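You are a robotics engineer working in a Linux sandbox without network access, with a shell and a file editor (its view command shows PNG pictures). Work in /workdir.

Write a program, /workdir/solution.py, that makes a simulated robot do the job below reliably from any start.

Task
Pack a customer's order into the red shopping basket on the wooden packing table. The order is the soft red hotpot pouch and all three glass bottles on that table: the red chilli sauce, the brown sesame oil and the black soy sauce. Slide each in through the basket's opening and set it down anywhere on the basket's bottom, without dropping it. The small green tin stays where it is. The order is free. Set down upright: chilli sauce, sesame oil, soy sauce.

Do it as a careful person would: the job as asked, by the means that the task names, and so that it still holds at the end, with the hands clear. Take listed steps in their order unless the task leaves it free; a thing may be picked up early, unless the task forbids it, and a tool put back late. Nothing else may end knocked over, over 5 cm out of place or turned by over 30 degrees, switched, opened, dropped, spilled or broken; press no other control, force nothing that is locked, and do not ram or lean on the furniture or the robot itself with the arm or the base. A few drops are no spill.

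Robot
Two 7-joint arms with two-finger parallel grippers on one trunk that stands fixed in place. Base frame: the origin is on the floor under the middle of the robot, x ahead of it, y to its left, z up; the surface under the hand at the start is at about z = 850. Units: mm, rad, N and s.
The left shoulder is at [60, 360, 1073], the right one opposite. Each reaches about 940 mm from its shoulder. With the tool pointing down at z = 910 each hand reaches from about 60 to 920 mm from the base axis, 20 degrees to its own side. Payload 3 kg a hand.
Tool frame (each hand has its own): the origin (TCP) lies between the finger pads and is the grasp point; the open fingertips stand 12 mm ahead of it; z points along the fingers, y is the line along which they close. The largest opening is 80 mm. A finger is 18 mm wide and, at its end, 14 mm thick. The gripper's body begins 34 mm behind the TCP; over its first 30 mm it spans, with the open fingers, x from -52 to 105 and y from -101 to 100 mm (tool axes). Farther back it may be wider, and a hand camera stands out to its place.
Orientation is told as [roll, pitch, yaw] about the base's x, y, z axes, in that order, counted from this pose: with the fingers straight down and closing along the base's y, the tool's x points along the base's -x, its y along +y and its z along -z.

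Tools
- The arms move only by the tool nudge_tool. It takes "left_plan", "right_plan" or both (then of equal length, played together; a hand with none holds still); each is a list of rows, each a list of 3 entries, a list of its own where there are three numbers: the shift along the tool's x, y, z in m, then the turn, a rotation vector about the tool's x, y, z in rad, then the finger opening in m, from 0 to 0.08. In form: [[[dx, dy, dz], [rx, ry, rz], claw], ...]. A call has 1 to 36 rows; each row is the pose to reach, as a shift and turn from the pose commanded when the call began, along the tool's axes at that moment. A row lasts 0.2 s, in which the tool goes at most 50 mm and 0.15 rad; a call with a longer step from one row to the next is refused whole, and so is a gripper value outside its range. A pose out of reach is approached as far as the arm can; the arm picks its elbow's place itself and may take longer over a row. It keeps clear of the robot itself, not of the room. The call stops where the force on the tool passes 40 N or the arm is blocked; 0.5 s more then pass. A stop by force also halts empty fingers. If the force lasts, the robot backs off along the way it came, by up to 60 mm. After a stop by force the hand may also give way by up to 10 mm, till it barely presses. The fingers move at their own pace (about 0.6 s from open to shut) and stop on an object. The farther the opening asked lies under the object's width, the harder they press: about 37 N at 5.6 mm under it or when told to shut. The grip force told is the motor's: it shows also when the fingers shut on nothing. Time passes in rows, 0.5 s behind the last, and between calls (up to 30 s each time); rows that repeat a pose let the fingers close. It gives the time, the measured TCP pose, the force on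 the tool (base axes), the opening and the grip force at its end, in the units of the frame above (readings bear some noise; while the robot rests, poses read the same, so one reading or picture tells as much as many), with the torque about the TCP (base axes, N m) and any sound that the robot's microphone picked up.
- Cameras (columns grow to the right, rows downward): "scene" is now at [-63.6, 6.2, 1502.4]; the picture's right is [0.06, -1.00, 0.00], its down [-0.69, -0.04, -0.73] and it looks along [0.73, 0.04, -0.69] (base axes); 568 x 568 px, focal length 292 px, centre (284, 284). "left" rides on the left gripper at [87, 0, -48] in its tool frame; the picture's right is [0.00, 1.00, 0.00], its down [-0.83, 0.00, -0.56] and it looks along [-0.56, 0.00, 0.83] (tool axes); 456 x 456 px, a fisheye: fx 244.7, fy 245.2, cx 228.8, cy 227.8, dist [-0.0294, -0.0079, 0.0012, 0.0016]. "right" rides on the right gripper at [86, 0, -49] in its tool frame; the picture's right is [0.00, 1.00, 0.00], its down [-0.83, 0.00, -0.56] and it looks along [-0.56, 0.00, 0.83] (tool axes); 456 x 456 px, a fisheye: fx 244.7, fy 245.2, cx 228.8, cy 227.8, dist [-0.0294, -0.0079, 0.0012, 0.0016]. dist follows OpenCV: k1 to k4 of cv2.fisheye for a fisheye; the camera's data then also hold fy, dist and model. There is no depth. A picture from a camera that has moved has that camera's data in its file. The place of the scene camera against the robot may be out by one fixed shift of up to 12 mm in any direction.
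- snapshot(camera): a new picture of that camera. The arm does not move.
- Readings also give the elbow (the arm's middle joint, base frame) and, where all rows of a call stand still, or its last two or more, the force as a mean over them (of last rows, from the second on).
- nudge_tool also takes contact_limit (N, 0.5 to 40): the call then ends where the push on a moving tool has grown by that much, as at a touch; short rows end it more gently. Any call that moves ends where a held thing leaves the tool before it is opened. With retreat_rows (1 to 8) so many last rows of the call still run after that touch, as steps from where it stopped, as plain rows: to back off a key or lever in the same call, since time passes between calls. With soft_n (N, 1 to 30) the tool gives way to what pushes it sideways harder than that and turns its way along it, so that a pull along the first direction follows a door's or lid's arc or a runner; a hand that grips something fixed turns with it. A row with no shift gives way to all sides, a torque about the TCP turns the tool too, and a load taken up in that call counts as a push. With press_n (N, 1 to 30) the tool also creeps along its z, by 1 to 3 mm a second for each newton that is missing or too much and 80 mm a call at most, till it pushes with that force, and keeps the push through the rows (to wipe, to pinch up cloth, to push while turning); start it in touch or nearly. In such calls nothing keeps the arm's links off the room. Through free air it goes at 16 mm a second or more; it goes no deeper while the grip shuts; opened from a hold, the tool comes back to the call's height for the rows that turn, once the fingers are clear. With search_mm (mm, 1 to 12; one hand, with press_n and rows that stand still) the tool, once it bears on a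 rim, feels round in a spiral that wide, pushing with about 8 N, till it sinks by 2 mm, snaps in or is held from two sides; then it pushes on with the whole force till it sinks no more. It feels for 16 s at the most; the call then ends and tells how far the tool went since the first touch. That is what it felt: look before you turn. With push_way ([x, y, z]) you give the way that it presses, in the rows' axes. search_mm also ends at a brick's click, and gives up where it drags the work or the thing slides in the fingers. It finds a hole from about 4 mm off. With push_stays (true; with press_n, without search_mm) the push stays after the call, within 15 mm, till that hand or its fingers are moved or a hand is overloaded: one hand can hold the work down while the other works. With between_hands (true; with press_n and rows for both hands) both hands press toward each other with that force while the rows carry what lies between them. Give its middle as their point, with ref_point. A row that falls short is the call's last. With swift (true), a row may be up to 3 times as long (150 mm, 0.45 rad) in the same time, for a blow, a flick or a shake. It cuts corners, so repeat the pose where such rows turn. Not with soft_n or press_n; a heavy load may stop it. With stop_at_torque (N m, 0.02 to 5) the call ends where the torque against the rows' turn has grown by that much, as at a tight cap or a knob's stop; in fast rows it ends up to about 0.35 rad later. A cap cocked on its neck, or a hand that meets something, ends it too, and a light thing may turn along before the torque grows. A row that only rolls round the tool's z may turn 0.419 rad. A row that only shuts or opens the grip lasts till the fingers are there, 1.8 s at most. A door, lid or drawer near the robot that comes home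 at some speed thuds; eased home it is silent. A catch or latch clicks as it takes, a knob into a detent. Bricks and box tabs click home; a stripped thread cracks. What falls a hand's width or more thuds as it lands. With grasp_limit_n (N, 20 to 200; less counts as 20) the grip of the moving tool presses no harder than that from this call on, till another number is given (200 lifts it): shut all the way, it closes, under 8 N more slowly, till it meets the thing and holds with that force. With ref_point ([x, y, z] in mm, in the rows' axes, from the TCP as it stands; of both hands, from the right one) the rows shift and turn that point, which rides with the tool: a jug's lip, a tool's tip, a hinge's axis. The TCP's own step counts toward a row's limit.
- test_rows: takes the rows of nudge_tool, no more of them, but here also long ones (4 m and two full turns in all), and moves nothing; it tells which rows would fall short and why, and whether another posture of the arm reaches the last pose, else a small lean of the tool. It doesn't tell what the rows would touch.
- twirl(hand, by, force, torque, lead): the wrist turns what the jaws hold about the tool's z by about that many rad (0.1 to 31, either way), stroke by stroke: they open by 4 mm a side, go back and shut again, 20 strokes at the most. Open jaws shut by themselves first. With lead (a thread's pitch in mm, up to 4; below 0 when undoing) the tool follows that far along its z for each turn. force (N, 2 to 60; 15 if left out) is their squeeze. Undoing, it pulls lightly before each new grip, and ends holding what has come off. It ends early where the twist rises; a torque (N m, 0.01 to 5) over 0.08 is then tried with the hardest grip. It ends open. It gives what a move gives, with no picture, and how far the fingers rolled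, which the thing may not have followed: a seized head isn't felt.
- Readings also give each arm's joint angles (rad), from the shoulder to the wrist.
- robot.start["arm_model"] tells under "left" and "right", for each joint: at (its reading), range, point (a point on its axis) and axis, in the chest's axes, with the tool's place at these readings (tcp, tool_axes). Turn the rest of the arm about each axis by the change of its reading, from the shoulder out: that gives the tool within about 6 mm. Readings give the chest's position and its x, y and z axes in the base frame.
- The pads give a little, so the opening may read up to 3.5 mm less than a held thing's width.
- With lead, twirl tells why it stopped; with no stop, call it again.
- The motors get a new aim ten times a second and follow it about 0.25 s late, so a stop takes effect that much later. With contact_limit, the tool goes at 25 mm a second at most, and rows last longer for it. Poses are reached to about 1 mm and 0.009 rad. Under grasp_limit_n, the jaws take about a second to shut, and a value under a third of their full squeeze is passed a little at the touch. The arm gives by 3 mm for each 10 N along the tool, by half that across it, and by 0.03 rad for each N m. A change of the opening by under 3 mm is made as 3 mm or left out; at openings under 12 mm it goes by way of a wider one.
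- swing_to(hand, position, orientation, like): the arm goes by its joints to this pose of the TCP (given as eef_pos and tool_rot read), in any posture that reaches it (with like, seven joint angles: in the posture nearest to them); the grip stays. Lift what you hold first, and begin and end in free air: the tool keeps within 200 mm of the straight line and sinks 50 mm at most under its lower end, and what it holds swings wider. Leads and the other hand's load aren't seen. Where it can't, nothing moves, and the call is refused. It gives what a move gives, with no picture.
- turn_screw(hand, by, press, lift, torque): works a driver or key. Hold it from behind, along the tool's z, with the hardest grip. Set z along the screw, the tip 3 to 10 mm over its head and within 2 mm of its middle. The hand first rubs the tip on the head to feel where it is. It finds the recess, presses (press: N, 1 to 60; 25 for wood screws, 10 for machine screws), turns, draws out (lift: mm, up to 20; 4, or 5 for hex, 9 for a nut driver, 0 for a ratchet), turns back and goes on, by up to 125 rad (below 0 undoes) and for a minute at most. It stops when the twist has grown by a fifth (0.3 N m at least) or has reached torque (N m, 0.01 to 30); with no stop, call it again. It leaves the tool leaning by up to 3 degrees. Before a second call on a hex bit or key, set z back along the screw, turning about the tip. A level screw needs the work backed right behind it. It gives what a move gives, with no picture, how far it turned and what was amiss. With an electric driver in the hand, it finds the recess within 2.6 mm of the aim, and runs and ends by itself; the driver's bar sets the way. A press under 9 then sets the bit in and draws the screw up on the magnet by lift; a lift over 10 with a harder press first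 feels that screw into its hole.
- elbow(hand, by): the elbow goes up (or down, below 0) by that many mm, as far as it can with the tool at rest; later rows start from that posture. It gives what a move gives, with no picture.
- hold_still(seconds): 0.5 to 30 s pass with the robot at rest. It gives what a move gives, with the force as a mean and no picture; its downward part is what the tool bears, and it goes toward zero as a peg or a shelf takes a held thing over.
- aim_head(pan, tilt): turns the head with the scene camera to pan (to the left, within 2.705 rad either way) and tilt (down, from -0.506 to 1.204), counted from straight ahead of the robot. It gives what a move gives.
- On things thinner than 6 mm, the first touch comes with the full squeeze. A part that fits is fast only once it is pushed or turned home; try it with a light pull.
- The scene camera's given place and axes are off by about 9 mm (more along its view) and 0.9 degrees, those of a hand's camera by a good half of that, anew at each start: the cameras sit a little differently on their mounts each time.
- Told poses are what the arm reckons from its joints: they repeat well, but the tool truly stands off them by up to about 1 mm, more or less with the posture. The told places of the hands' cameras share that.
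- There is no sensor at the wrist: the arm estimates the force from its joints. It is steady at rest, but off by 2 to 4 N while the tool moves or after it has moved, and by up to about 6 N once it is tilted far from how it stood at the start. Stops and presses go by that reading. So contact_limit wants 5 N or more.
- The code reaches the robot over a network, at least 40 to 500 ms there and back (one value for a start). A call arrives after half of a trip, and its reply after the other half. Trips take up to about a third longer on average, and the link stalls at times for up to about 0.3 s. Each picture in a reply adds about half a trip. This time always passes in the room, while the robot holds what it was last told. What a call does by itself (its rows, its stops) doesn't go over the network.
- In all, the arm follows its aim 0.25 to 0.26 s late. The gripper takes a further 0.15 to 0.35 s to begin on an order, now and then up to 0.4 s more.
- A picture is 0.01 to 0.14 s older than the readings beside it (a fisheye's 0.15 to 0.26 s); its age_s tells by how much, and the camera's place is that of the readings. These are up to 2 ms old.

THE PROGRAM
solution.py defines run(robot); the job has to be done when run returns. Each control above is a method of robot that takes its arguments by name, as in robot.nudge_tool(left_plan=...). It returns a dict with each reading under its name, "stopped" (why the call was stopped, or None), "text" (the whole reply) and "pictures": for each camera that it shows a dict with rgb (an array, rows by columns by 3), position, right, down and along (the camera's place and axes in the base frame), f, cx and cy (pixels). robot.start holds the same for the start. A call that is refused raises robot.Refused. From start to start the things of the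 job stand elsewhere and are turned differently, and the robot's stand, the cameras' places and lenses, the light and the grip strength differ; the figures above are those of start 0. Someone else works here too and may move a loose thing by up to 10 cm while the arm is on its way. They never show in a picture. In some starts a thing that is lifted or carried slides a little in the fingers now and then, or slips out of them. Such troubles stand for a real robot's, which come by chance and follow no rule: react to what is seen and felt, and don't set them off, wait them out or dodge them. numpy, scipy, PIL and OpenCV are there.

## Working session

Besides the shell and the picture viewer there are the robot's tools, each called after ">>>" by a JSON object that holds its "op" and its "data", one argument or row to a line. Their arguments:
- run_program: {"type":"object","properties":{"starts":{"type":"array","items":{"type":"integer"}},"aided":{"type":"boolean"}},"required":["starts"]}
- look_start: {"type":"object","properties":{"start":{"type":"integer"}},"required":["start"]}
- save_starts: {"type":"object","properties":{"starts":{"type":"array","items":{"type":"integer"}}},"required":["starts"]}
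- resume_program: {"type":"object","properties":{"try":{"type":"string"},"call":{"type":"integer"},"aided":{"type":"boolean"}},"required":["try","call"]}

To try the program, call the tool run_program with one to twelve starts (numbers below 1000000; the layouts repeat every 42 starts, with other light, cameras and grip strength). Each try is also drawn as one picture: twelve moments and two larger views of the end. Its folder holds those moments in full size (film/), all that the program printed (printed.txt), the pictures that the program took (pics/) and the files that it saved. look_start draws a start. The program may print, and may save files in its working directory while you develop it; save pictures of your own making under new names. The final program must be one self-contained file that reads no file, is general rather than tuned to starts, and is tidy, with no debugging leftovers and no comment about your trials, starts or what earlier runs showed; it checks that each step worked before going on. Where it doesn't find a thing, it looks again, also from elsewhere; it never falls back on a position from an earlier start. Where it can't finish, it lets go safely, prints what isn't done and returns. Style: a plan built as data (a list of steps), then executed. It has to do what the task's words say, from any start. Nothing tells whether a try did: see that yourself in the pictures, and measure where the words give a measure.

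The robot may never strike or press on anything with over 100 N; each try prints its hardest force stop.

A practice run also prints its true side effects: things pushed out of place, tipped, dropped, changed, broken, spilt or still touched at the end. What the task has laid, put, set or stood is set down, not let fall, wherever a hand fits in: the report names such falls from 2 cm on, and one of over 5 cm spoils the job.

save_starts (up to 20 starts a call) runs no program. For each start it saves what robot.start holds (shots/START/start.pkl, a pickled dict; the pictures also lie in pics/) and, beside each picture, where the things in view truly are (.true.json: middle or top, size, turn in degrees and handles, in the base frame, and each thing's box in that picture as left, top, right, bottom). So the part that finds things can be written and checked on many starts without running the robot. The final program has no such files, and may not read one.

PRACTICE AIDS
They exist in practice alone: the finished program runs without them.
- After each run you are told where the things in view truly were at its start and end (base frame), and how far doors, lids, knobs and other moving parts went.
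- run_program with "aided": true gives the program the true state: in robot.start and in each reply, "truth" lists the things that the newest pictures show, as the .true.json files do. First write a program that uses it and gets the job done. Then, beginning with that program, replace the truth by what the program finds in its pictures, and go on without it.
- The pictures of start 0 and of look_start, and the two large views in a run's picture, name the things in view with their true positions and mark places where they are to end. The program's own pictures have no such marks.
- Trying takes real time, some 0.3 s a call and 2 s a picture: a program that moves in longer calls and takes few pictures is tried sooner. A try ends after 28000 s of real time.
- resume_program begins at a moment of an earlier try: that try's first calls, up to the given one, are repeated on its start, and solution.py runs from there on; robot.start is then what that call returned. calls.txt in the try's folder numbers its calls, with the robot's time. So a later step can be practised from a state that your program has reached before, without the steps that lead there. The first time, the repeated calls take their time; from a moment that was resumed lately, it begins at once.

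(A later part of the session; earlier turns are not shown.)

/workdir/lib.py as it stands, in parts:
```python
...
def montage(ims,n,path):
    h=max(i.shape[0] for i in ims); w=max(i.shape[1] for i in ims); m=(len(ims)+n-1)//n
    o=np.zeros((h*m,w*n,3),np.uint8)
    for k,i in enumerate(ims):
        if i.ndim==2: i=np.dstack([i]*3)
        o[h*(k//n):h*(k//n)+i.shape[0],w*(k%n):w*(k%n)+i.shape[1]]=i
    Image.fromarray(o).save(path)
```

```bash
cd /workdir; cut -c1-230 runs/008_start0/out.txt | head -30; echo; cut -c1-200 runs/008_start1/out.txt | head -60
```

```text
1 nudge l [480.0, 330.2, 1329.6] F [1.0, -1.0, -0.3] gap 57.9 0.2 q [ 0.07 -0.36  0.01  1.78  0.    1.72  0.07] 2.1 
2 nudge r [480.4, -329.8, 1329.4] F [1.3, -0.6, -1.2] gap 57.9 0.2 q [ 0.08 -0.36 -0.01  1.78  0.    1.72  0.07] 4.6 
3 swing l [499.6, 500.2, 1371.8] F [1.3, -0.7, 2.2] gap 57.9 0.1 q [-0.25 -0.54 -0.04  2.01 -0.03  1.15 -3.13] 10.0 
4 swing r [500.0, -499.9, 1372.6] F [1.9, 0.6, -1.1] gap 57.9 0.0 q [-0.25 -0.54 -0.04  2.   -0.03  1.15 -3.13] 15.5 
5 snapshot {'camera': 'scene'}
TRIP right Thing(name='pouch', x=843.0, y=110.0, yaw=np.float64(-1.6057029118347832), packed=False) Thing(name='pouch', x=np.float64(803.6099033699941), y=np.float64(-199.16805174324298), yaw=np.float64(-0.9424777960769379), packe
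path margin 17.7 [[ 0.24  0.8   0.45  1.1  -0.14  0.42 -3.37]]
6 nudge r [597.3, -225.0, 1348.9] F [0.7, -2.0, -0.6] gap 57.9 0.1 q [ 0.04 -0.35  0.18  1.96  0.08  0.89 -3.18] 25.7 
7 nudge r [678.7, 71.3, 1270.1] F [1.9, -0.8, -0.2] gap 57.9 0.0 q [ 0.26  0.22  0.38  1.68 -0.04  0.34 -3.19] 28.7 
8 nudge r [692.5, 89.6, 1213.4] F [2.9, -1.5, 0.8] gap 57.9 0.1 q [ 0.31  0.33  0.34  1.66 -0.14  0.29 -3.12] 30.2 
9 nudge r [820.8, 89.5, 1150.0] F [1.4, 0.6, -0.2] gap 57.9 0.0 q [ 0.25  0.81  0.44  1.09 -0.13  0.43 -3.38] 32.1 
10 snapshot {'camera': 'right'}
11 nudge r [842.5, 109.5, 1101.5] F [1.3, -0.2, -0.3] gap 57.9 0.2 q [ 0.32  0.99  0.41  0.87 -0.16  0.45 -3.38] 34.6 
12 nudge r [842.5, 109.4, 1102.3] F [1.7, -1.4, 0.3] gap 0.0 6.1 q [ 0.32  0.99  0.41  0.87 -0.16  0.45 -3.38] 41.5 
13 nudge r [842.5, 109.8, 1117.3] F [1.8, -1.0, -1.4] gap 0.0 6.2 q [ 0.33  0.99  0.41  0.84 -0.17  0.49 -3.38] 42.9 stopped in row 3 (right hand): the held thing left the tool; the commanded pose is now the measured one
SURPRISE the right arm was stopped: stopped in row 3 (right hand): the held thing left the tool; the commanded pose is now the measured one
14 snapshot {'camera': 'right'}
15 snapshot {'camera': 'scene'}
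16 nudge r [842.4, 109.8, 1117.3] F [1.6, -1.3, -1.0] gap 58.2 0.0 q [ 0.33  0.99  0.41  0.84 -0.17  0.49 -3.38] 46.1 
17 nudge r [820.8, 88.8, 1150.2] F [3.1, 0.3, -1.8] gap 58.2 0.0 q [ 0.24  0.8   0.45  1.1  -0.15  0.42 -3.37] 47.8 
Traceback (most recent call last):
  File "solution.py", line 724, in run
    hand.move([grip],12); hand.set_fingers(0); hand.move([lifted(grip)],6); hand.look()
                                               ~~~~~~~~~^^^^^^^^^^^^^^^^^^
  File "solution.py", line 672, in move
    raise Surprise(f"the {self.name} arm was stopped: {stopped}")
<run_path>.Surprise: the right arm was stopped: stopped in row 3 (right hand): the held thing left the tool; the commanded pose is now the measured one

During handling of the above exception, another exception occurred:


1 nudge l [479.6, 330.0, 1330.3] F [-1.2, 0.3, -1.5] gap 58.0 0.1 q [ 0.03 -0.36  0.03  1.78  0.01  1.72  0.06] 1.8 
2 nudge r [480.8, -329.2, 1330.0] F [0.0, -2.0, -0.8] gap 58.0 0.0 q [ 0.19 -0.36 -0.09  1.78 -0.03  1.72  0.1 ] 5.4 
3 swing l [499.9, 500.2, 1371.7] F [-1.8, -1.1, -0.9] gap 58.0 0.0 q [-0.25 -0.54 -0.04  2.01 -0.03  1.15 -3.12] 10.8 
4 swing r [499.7, -499.9, 1371.8] F [0.1, -1.8, -0.9] gap 58.0 0.1 q [-0.24 -0.54 -0.04  2.01 -0.03  1.15 -3.13] 16.9 
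5 snapshot {'camera': 'scene'}
TRIP right Thing(name='chilli sauce', x=564.0, y=223.0, yaw=0.0, packed=False) Thing(name='chilli sauce', x=np.float64(733.2548339959391), y=np.float64(-300.45079348883235), yaw=np.float64(-0.78539816
path margin 26.8 [[ 0.36  0.32  0.55  1.73 -0.31  0.52 -2.95]]
6 nudge r [545.8, -160.1, 1320.5] F [0.3, -3.0, 1.4] gap 58.0 0.0 q [ 0.07 -0.42  0.27  2.04  0.1   0.95 -3.14] 26.5 
7 nudge r [512.0, 173.8, 1276.2] F [1.0, -1.9, 0.8] gap 58.0 0.1 q [ 0.34  0.09  0.55  1.71 -0.08  0.66 -3.09] 29.8 
8 nudge r [544.6, 200.6, 1149.6] F [0.7, -2.1, -0.5] gap 58.0 0.1 q [ 0.35  0.32  0.56  1.73 -0.31  0.52 -2.95] 31.7 
9 snapshot {'camera': 'right'}
10 nudge r [563.9, 222.6, 1086.9] F [0.1, -1.3, -1.4] gap 58.0 0.0 q [ 0.43  0.47  0.49  1.67 -0.42  0.44 -2.88] 34.4 
11 nudge r [563.8, 222.6, 1087.0] F [1.2, -0.4, -1.4] gap 32.0 23.1 q [ 0.43  0.47  0.49  1.67 -0.42  0.44 -2.87] 36.7 
12 nudge r [563.7, 223.0, 1102.5] F [0.8, -2.0, -10.4] gap 32.0 22.3 q [ 0.42  0.46  0.5   1.65 -0.41  0.48 -2.89] 38.4 
   T chilli sau [564.0, 223.0, 990.0] 179.0 tilt 0
13 snapshot {'camera': 'right'}
path margin 19.8 [[-0.2   0.13  0.29  2.06 -0.09  0.33 -3.08]]
14 nudge r [584.9, 134.4, 1337.3] F [0.0, -1.5, -9.8] gap 32.0 23.1 q [ 0.23  0.25  0.62  1.35 -0.15  0.96 -3.12] 42.6 
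   T chilli sau [585.0, 135.0, 1225.0] 176.0 tilt 0
15 nudge r [629.5, -14.0, 1371.7] F [-1.0, -1.4, -9.7] gap 32.0 22.5 q [ 0.07  0.04  0.51  1.48 -0.09  1.   -3.02] 45.1 
   T chilli sau [630.0, -14.0, 1259.0] 157.0 tilt 0
16 nudge r [662.5, -237.4, 1372.2] F [1.0, -0.7, -8.7] gap 32.0 23.3 q [-0.1  -0.14  0.29  1.68 -0.04  0.97 -3.01] 48.2 
   T chilli sau [663.0, -237.0, 1260.0] 135.0 tilt 0
17 nudge r [705.6, -240.4, 1121.7] F [0.6, -1.3, -7.9] gap 32.0 23.2 q [-0.09  0.06  0.27  2.1  -0.21  0.37 -2.85] 51.5 
   T chilli sau [706.0, -240.0, 1010.0] 134.0 tilt 0
18 nudge r [733.5, -300.7, 1106.4] F [0.4, -0.3, -9.6] gap 32.0 23.4 q [-0.16  0.13  0.26  2.05 -0.08  0.34 -3.08] 53.4 
   T chilli sau [733.0, -300.0, 994.0] 135.0 tilt 0
19 snapshot {'camera': 'right'}
20 nudge r [732.8, -300.8, 1091.5] F [0.3, -2.4, -5.9] gap 32.0 22.9 q [-0.16  0.15  0.25  2.08 -0.09  0.3  -3.07] 56.3 stopped in row 7 (right hand): the force on the tool changed by as much as was a
   T chilli sau [733.0, -300.0, 979.0] 135.0 tilt 0
21 nudge r [733.2, -300.8, 1091.6] F [1.3, -3.3, 0.1] gap 58.0 0.2 q [-0.16  0.15  0.25  2.07 -0.1   0.3  -3.07] 58.2 
22 nudge r [703.7, -302.8, 1150.0] F [0.2, -2.1, -0.2] gap 58.0 0.1 q [-0.18 -0.01  0.27  2.11  0.    0.41 -3.15] 60.3 
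23 snapshot {'camera': 'right'}
path margin 26.1 [[-0.35 -0.54  0.03  2.01  0.03  1.15 -3.17]]
24 nudge r [688.2, -303.6, 1158.4] F [1.5, -2.6, -1.0] gap 58.0 0.0 q [-0.18 -0.04  0.27  2.09  0.    0.54 -3.12] 62.3 
25 nudge r [664.6, -325.6, 1275.0] F [1.6, -2.4, -1.3] gap 58.0 0.1 q [-0.17 -0.2   0.21  2.    0.07  0.7  -3.18] 64.2 
26 nudge r [586.9, -419.2, 1338.7] F [0.3, -2.6, 0.0] gap 58.0 0.1 q [-0.22 -0.39  0.08  2.    0.07  0.95 -3.22] 66.1 
27 nudge r [500.1, -500.1, 1372.1] F [-0.6, -0.1, -0.3] gap 58.0 0.1 q [-0.34 -0.54  0.02  2.01  0.02  1.14 -3.17] 68.0 
TRIP left Thing(name='soy sauce', x=897.0, y=414.0, yaw=0.0, packed=False) Thing(name='soy sauce', x=np.float64(755.8822509939085), y=np.float64(-164.68629150101523), yaw=np.float64(-0.785398163397448
path margin 17.0 [[-0.07  0.47  0.01  1.52 -0.01  0.38 -3.14]]
28 nudge l [603.4, 434.7, 1329.7] F [-3.1, 2.7, -1.3] gap 58.0 0.0 q [-0.16 -0.36  0.03  2.01 -0.03  0.87 -3.08] 70.0 
29 nudge l [650.4, 425.4, 1287.2] F [-1.9, 0.1, 0.2] gap 58.0 0.0 q [-0.12 -0.23  0.01  2.    0.01  0.75 -3.16] 71.5 
30 nudge l [695.8, 426.4, 1177.4] F [-2.6, 1.1, 0.2] gap 58.0 0.1 q [-0.09 -0.04 -0.02  2.06  0.08  0.53 -3.28] 73.2 
31 nudge l [867.2, 414.7, 1150.5] F [-2.2, 1.9, -0.9] gap 58.0 0.1 q [-0.06  0.47 -0.01  1.51  0.02  0.39 -3.16] 76.0 
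32 snapshot {'camera': 'left'}
33 nudge l [896.8, 416.6, 1086.9] F [-3.4, 1.9, 1.9] gap 58.0 0.1 q [-0.07  0.63  0.    1.42  0.    0.32 -3.15] 78.7 
34 nudge l [896.8, 416.3, 1087.0] F [-2.6, 0.9, 1.7] gap 31.0 22.5 q [-0.07  0.63  0.    1.42  0.    0.32 -3.15] 81.0 
35 nudge l [897.4, 416.8, 1102.2] F [-2.1, 0.7, -10.5] gap 31.0 23.3 q [-0.07  0.62  0.    1.4  -0.    0.36 -3.15] 82.6 
   T soy sauce  [898.0, 415.0, 990.0] -10.0 tilt 0
36 snapshot {'camera': 'left'}
path margin 19.9 [[ 0.54  0.75  0.15  1.17 -0.17  0.46 -3.05]]
37 nudge l [703.4, 209.4, 1198.9] F [-1.9, 1.5, -10.1] gap 31.0 22.7 q [ 0.26 -0.02 -0.03  2.05 -0.39  0.39 -2.62] 87.3 
   T soy sauce  [703.0, 208.0, 1087.0] -15.0 tilt 0
38 nudge l [697.5, 250.8, 1354.0] F [-1.9, 0.9, -9.6] gap 31.0 22.9 q [ 0.26 -0.1  -0.08  1.77 -0.13  0.72 -2.97] 90.5 
   T soy sauce  [698.0, 250.0, 1242.0] -19.0 tilt 0
39 nudge l [706.5, 44.4, 1369.7] F [-2.5, 0.4, -5.5] gap 31.0 22.8 q [ 0.41  0.16  0.08  1.4  -0.2   0.83 -2.87] 93.4 
   T soy sauce  [707.0, 43.0, 1258.0] -31.0 tilt 0
40 nudge l [673.3, -113.8, 1331.3] F [-2.0, 1.7, -7.9] gap 31.0 22.8 q [ 0.49  0.34  0.22  1.25 -0.15  0.79 -3.03] 95.9 
   T soy sauce  [673.0, -116.0, 1219.0] -50.0 tilt 1
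41 nudge l [703.5, -130.7, 1216.6] F [-3.5, 1.8, -9.9] gap 31.0 22.7 q [ 0.56  0.45  0.12  1.38 -0.22  0.56 -2.9 ] 98.0 
```

View /workdir/runs/008_start0/film.png

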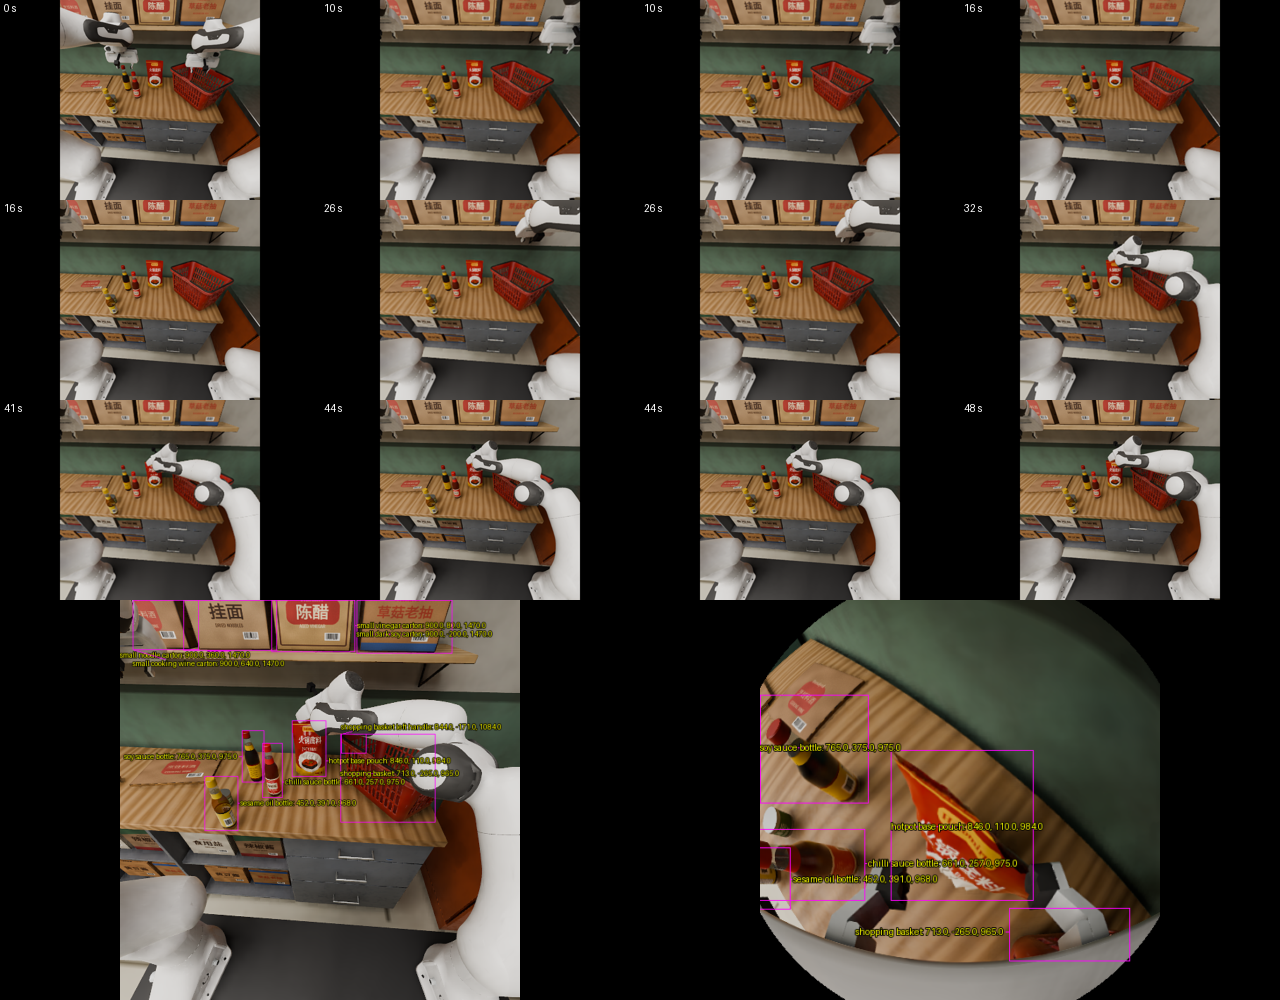

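```bash
cd /workdir && ls runs/008_start0/pics runs/008_start1/pics runs/008_start2/pics | tr '\n' ' '; grep -A14 "TRIP.*pouch" runs/008_start[123]/out.txt | cut -c1-200 | sed 's/runs.008_//; s/q \[.*\]//' | grep -v "path m"; python3 - <<'E'
from lib import *
fs=['runs/008_start0/pics/010_right.png','runs/008_start0/pics/014_right.png']+sorted(glob.glob('runs/008_start2/pics/*right.png'))[1:5]
montage([np.array(Image.open(f).convert('RGB')) for f in fs],3,'v/a.png')
E
```

```text
runs/008_start0/pics: 000_left.json 000_left.png 000_right.json 000_right.png 000_scene.json 000_scene.png 007_scene.json 007_scene.png 014_right.json 014_right.png 019_right.json 019_right.png 020_scene.json 020_scene.png  runs/008_start1/pics: 000_left.json 000_left.png 000_right.json 000_right.png 000_scene.json 000_scene.png 008_scene.json 008_scene.png 014_right.json 014_right.png 019_right.json 019_right.png 027_right.json 027_right.png 032_right.json 032_right.png 044_left.json 044_left.png 049_left.json 049_left.png 058_left.json 058_left.png 063_left.json 063_left.png 075_left.json 075_left.png 080_left.json 080_left.png 089_left.json 089_left.png 093_left.json 093_left.png 104_left.json 104_left.png 109_left.json 109_left.png 118_left.json 118_left.png 122_left.json 122_left.png  runs/008_start2/pics: 000_left.json 000_left.png 000_right.json 000_right.png 000_scene.json 000_scene.png 007_scene.json 007_scene.png 014_right.json 014_right.png 019_right.json 019_right.png 028_right.json 028_right.png 033_right.json 033_right.png 044_right.json 044_right.png start1/out.txt:TRIP left Thing(name='pouch', x=890.0, y=150.0, yaw=np.float64(0.0), packed=False) Thing(name='pouch', x=np.float64(598.1974387893084), y=np.float64(-152.66547622084394), yaw=n
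start1/out.txt-76 nudge l [598.2, 321.0, 1330.0] F [-2.0, 1.6, 0.1] gap 58.0 0.1  166.1 
start1/out.txt-77 nudge l [664.2, 136.0, 1273.5] F [-1.5, 0.7, -2.3] gap 58.0 0.1  168.4 
start1/out.txt-78 nudge l [704.0, 135.0, 1209.1] F [-2.3, 0.5, 1.3] gap 58.0 0.1  169.9 
start1/out.txt-79 nudge l [859.3, 149.6, 1150.0] F [-2.3, -0.6, -1.0] gap 58.0 0.0  172.2 
start1/out.txt-80 snapshot {'camera': 'left'}
start1/out.txt-81 nudge l [889.8, 149.7, 1102.4] F [-2.3, 1.0, -1.0] gap 58.0 0.1  174.7 
start1/out.txt-82 nudge l [889.5, 150.0, 1102.5] F [-2.2, 1.2, -1.2] gap 1.8 22.8  177.4 
start1/out.txt-83 nudge l [889.8, 149.7, 1118.4] F [-1.0, 0.2, -4.4] gap 1.5 22.8  178.9 
start1/out.txt-84 snapshot {'camera': 'left'}
start1/out.txt-85 nudge l [707.6, 149.8, 1200.5] F [0.0, 0.6, -4.8] gap 1.2 22.4  182.8 
start1/out.txt-86 nudge l [668.3, 150.4, 1371.3] F [-1.3, 1.2, -6.6] gap 1.5 22.6  185.2 
start1/out.txt-87 nudge l [645.9, -1.7, 1371.5] F [-1.3, 2.2, -5.0] gap 1.5 23.2  187.6 
--
start2/out.txt:TRIP right Thing(name='pouch', x=675.0, y=221.0, yaw=np.float64(0.03490658503988659), packed=False) Thing(name='pouch', x=np.float64(723.2672068173916), y=np.float64(-325.25681
start2/out.txt-6 nudge r [589.4, -170.3, 1331.1] F [0.1, 0.5, -2.7] gap 58.0 0.1  23.6 
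start2/out.txt-7 nudge r [620.1, 153.4, 1258.7] F [-2.0, -0.5, -0.6] gap 58.0 0.0  26.6 
start2/out.txt-8 nudge r [654.0, 219.9, 1156.9] F [-1.2, -0.9, -0.3] gap 58.0 0.0  28.1 
start2/out.txt-9 nudge r [646.8, 212.0, 1150.6] F [1.4, -0.7, -0.1] gap 58.0 0.0  29.1 
start2/out.txt-10 snapshot {'camera': 'right'}
start2/out.txt-11 nudge r [674.8, 220.3, 1102.4] F [-1.4, 0.8, -0.1] gap 58.0 0.1  30.7 
start2/out.txt-12 nudge r [674.7, 220.6, 1102.9] F [-1.2, 1.8, -0.8] gap 1.5 43.7  33.0 
start2/out.txt-13 nudge r [675.8, 220.6, 1116.1] F [-1.4, 0.8, -4.9] gap 0.9 43.4  34.2 
start2/out.txt-14 snapshot {'camera': 'right'}
start2/out.txt-15 nudge r [666.9, 221.6, 1123.4] F [0.5, 1.1, -6.1] gap 0.0 33.3  35.6 
start2/out.txt-16 nudge r [631.1, 123.7, 1362.9] F [-1.0, 0.9, -5.5] gap 0.0 34.1  38.5 
start2/out.txt-17 nudge r [627.1, -78.3, 1371.6] F [-0.1, 1.1, -4.1] gap 0.0 34.1  41.1 
--
start3/out.txt:TRIP right Thing(name='pouch', x=684.0, y=219.0, yaw=np.float64(-3.141592653589793), packed=False) Thing(name='pouch', x=np.float64(639.6698544954049), y=np.float64(-337.689052
start3/out.txt-76 nudge r [579.5, -163.6, 1349.0] F [-0.8, -0.4, 0.1] gap 57.4 0.0  149.5 
start3/out.txt-77 nudge r [661.8, 170.5, 1283.6] F [0.2, -1.5, -0.9] gap 57.4 0.0  152.4 
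start3/out.txt-78 nudge r [671.5, 204.7, 1181.4] F [0.2, -1.3, -0.1] gap 57.4 0.0  153.8 
start3/out.txt-79 nudge r [655.0, 212.1, 1149.2] F [1.3, -0.3, -0.1] gap 57.4 0.0  155.0 
start3/out.txt-80 snapshot {'camera': 'right'}
start3/out.txt-81 nudge r [684.0, 219.3, 1101.6] F [-0.7, 0.3, 0.1] gap 57.4 0.1  156.6 
start3/out.txt-82 nudge r [683.9, 219.3, 1101.3] F [-0.4, -0.1, 0.0] gap 1.7 26.3  159.0 
start3/out.txt-83 nudge r [683.5, 219.7, 1117.1] F [-0.9, -0.2, -5.3] gap 1.7 26.2  160.2 
start3/out.txt-84 snapshot {'camera': 'right'}
start3/out.txt-85 nudge r [628.1, 194.2, 1189.9] F [-0.1, 0.9, -5.1] gap 1.7 26.0  162.2 
start3/out.txt-86 nudge r [585.4, 149.1, 1334.6] F [0.7, -0.3, -5.2] gap 1.7 26.3  164.4 
start3/out.txt-87 nudge r [590.9, -32.5, 1401.0] F [-0.9, 0.2, -4.1] gap 1.7 25.7  166.8 Traceback (most recent call last):
  File "<stdin>", line 3, in <module>
    fp = builtins.open(filename, "rb")
FileNotFoundError: [Errno 2] No such file or directory: 'runs/008_start0/pics/010_right.png'
```

View /workdir/v/a.png

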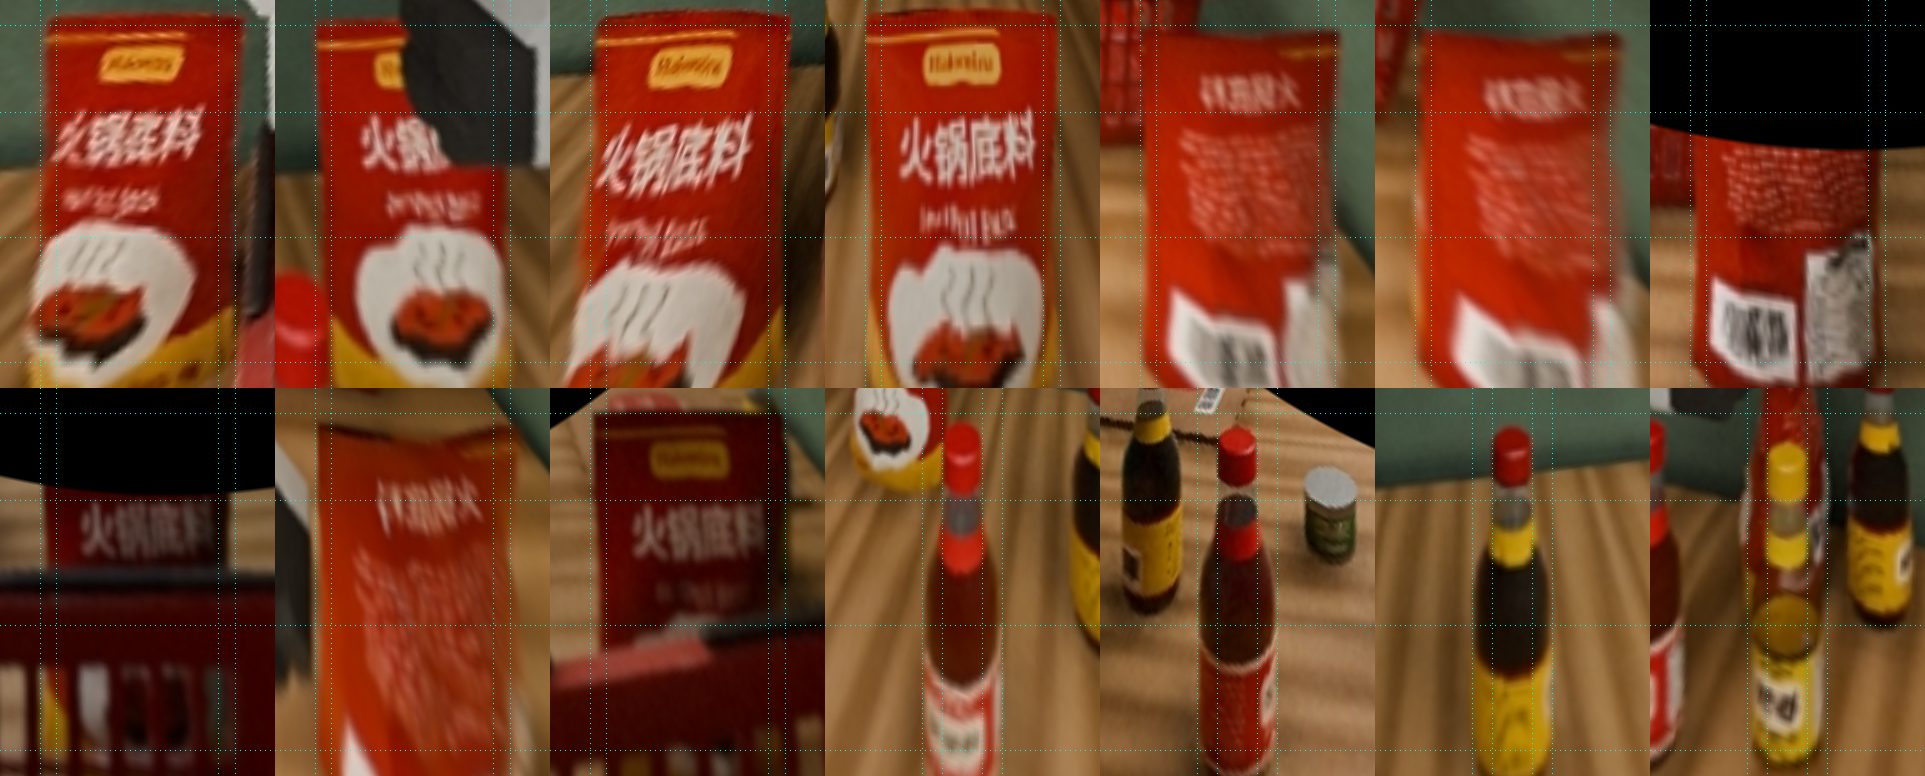

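```bash
cd /workdir && cat >> lib.py <<'E'
def log(run): return pickle.load(open(f'/workdir/runs/{run}/log.pkl','rb'))
def snaps(run): return {i+1:list(r['pictures'].values())[0] for i,(n,k,r) in enumerate(log(run)[1]) if n=='snapshot'}
E
python3 - <<'E'
from lib import *
a=snaps('008_start0'); b=snaps('008_start2'); c=snaps('008_start1'); print(list(b))
montage([a[10]['rgb'],a[14]['rgb'],b[10]['rgb'],b[14]['rgb'],b[list(b)[3]]['rgb'],b[list(b)[4]]['rgb'],c[80]['rgb'],c[84]['rgb']],4,'v/a.png')
print(log('008_start0')[1][11][2]['text'])
print([t for t in log('008_start2')[1][15][2]['truth'] if 'pouch' in t['name']])
E
```

```text
[5, 10, 14, 21, 25, 34]
clock: 41.5
left_eef_pos: [499.7, 500.0, 1371.8]
left_tool_rot: [0.003, 0.522, -2.84]
left_force: [-0.4, 0.5, 2.0]
left_mean force: [-0.53, 0.45, 2.0]
left_wrist_torque: [-0.24, -0.09, 0.07]
left_finger_gap: 57.9
left_grasp_force: 0.0
left_joint angles: [-0.246, -0.541, -0.045, 2.009, -0.026, 1.15, -3.128]
left_elbow: [-30.1, 340.9, 1386.1]
right_eef_pos: [842.5, 109.4, 1102.3]
right_tool_rot: [0.009, 0.89, -2.388]
right_force: [1.7, -1.4, 0.3]
right_mean force: [1.64, -1.49, 0.1]
right_wrist_torque: [0.19, 0.2, -0.17]
right_finger_gap: 0.0
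right_grasp_force: 6.1
right_joint angles: [0.323, 0.993, 0.407, 0.871, -0.164, 0.45, -3.379]
right_elbow: [340.1, -232.0, 1182.0]
right joints allow a turn about the tool's z of: [5.76, -0.349]
chest position: [-0.0, 0.1, 1073.1]
chest axes: [[1.0, 0.0, 0.0], [0.0, 1.0, 0.0], [0.0, 0.0, 1.0]]
head pan, tilt: [0.061, 0.757]
[{'name': 'hotpot base pouch', 'centre': [627.0, 121.0, 1235.0], 'corners': [[657.0, 175.0, 1182.0], [556.0, 93.0, 1106.0], [583.0, 63.0, 1118.0], [704.0, 126.0, 1340.0]], 'top_z': 1377.0}]
```

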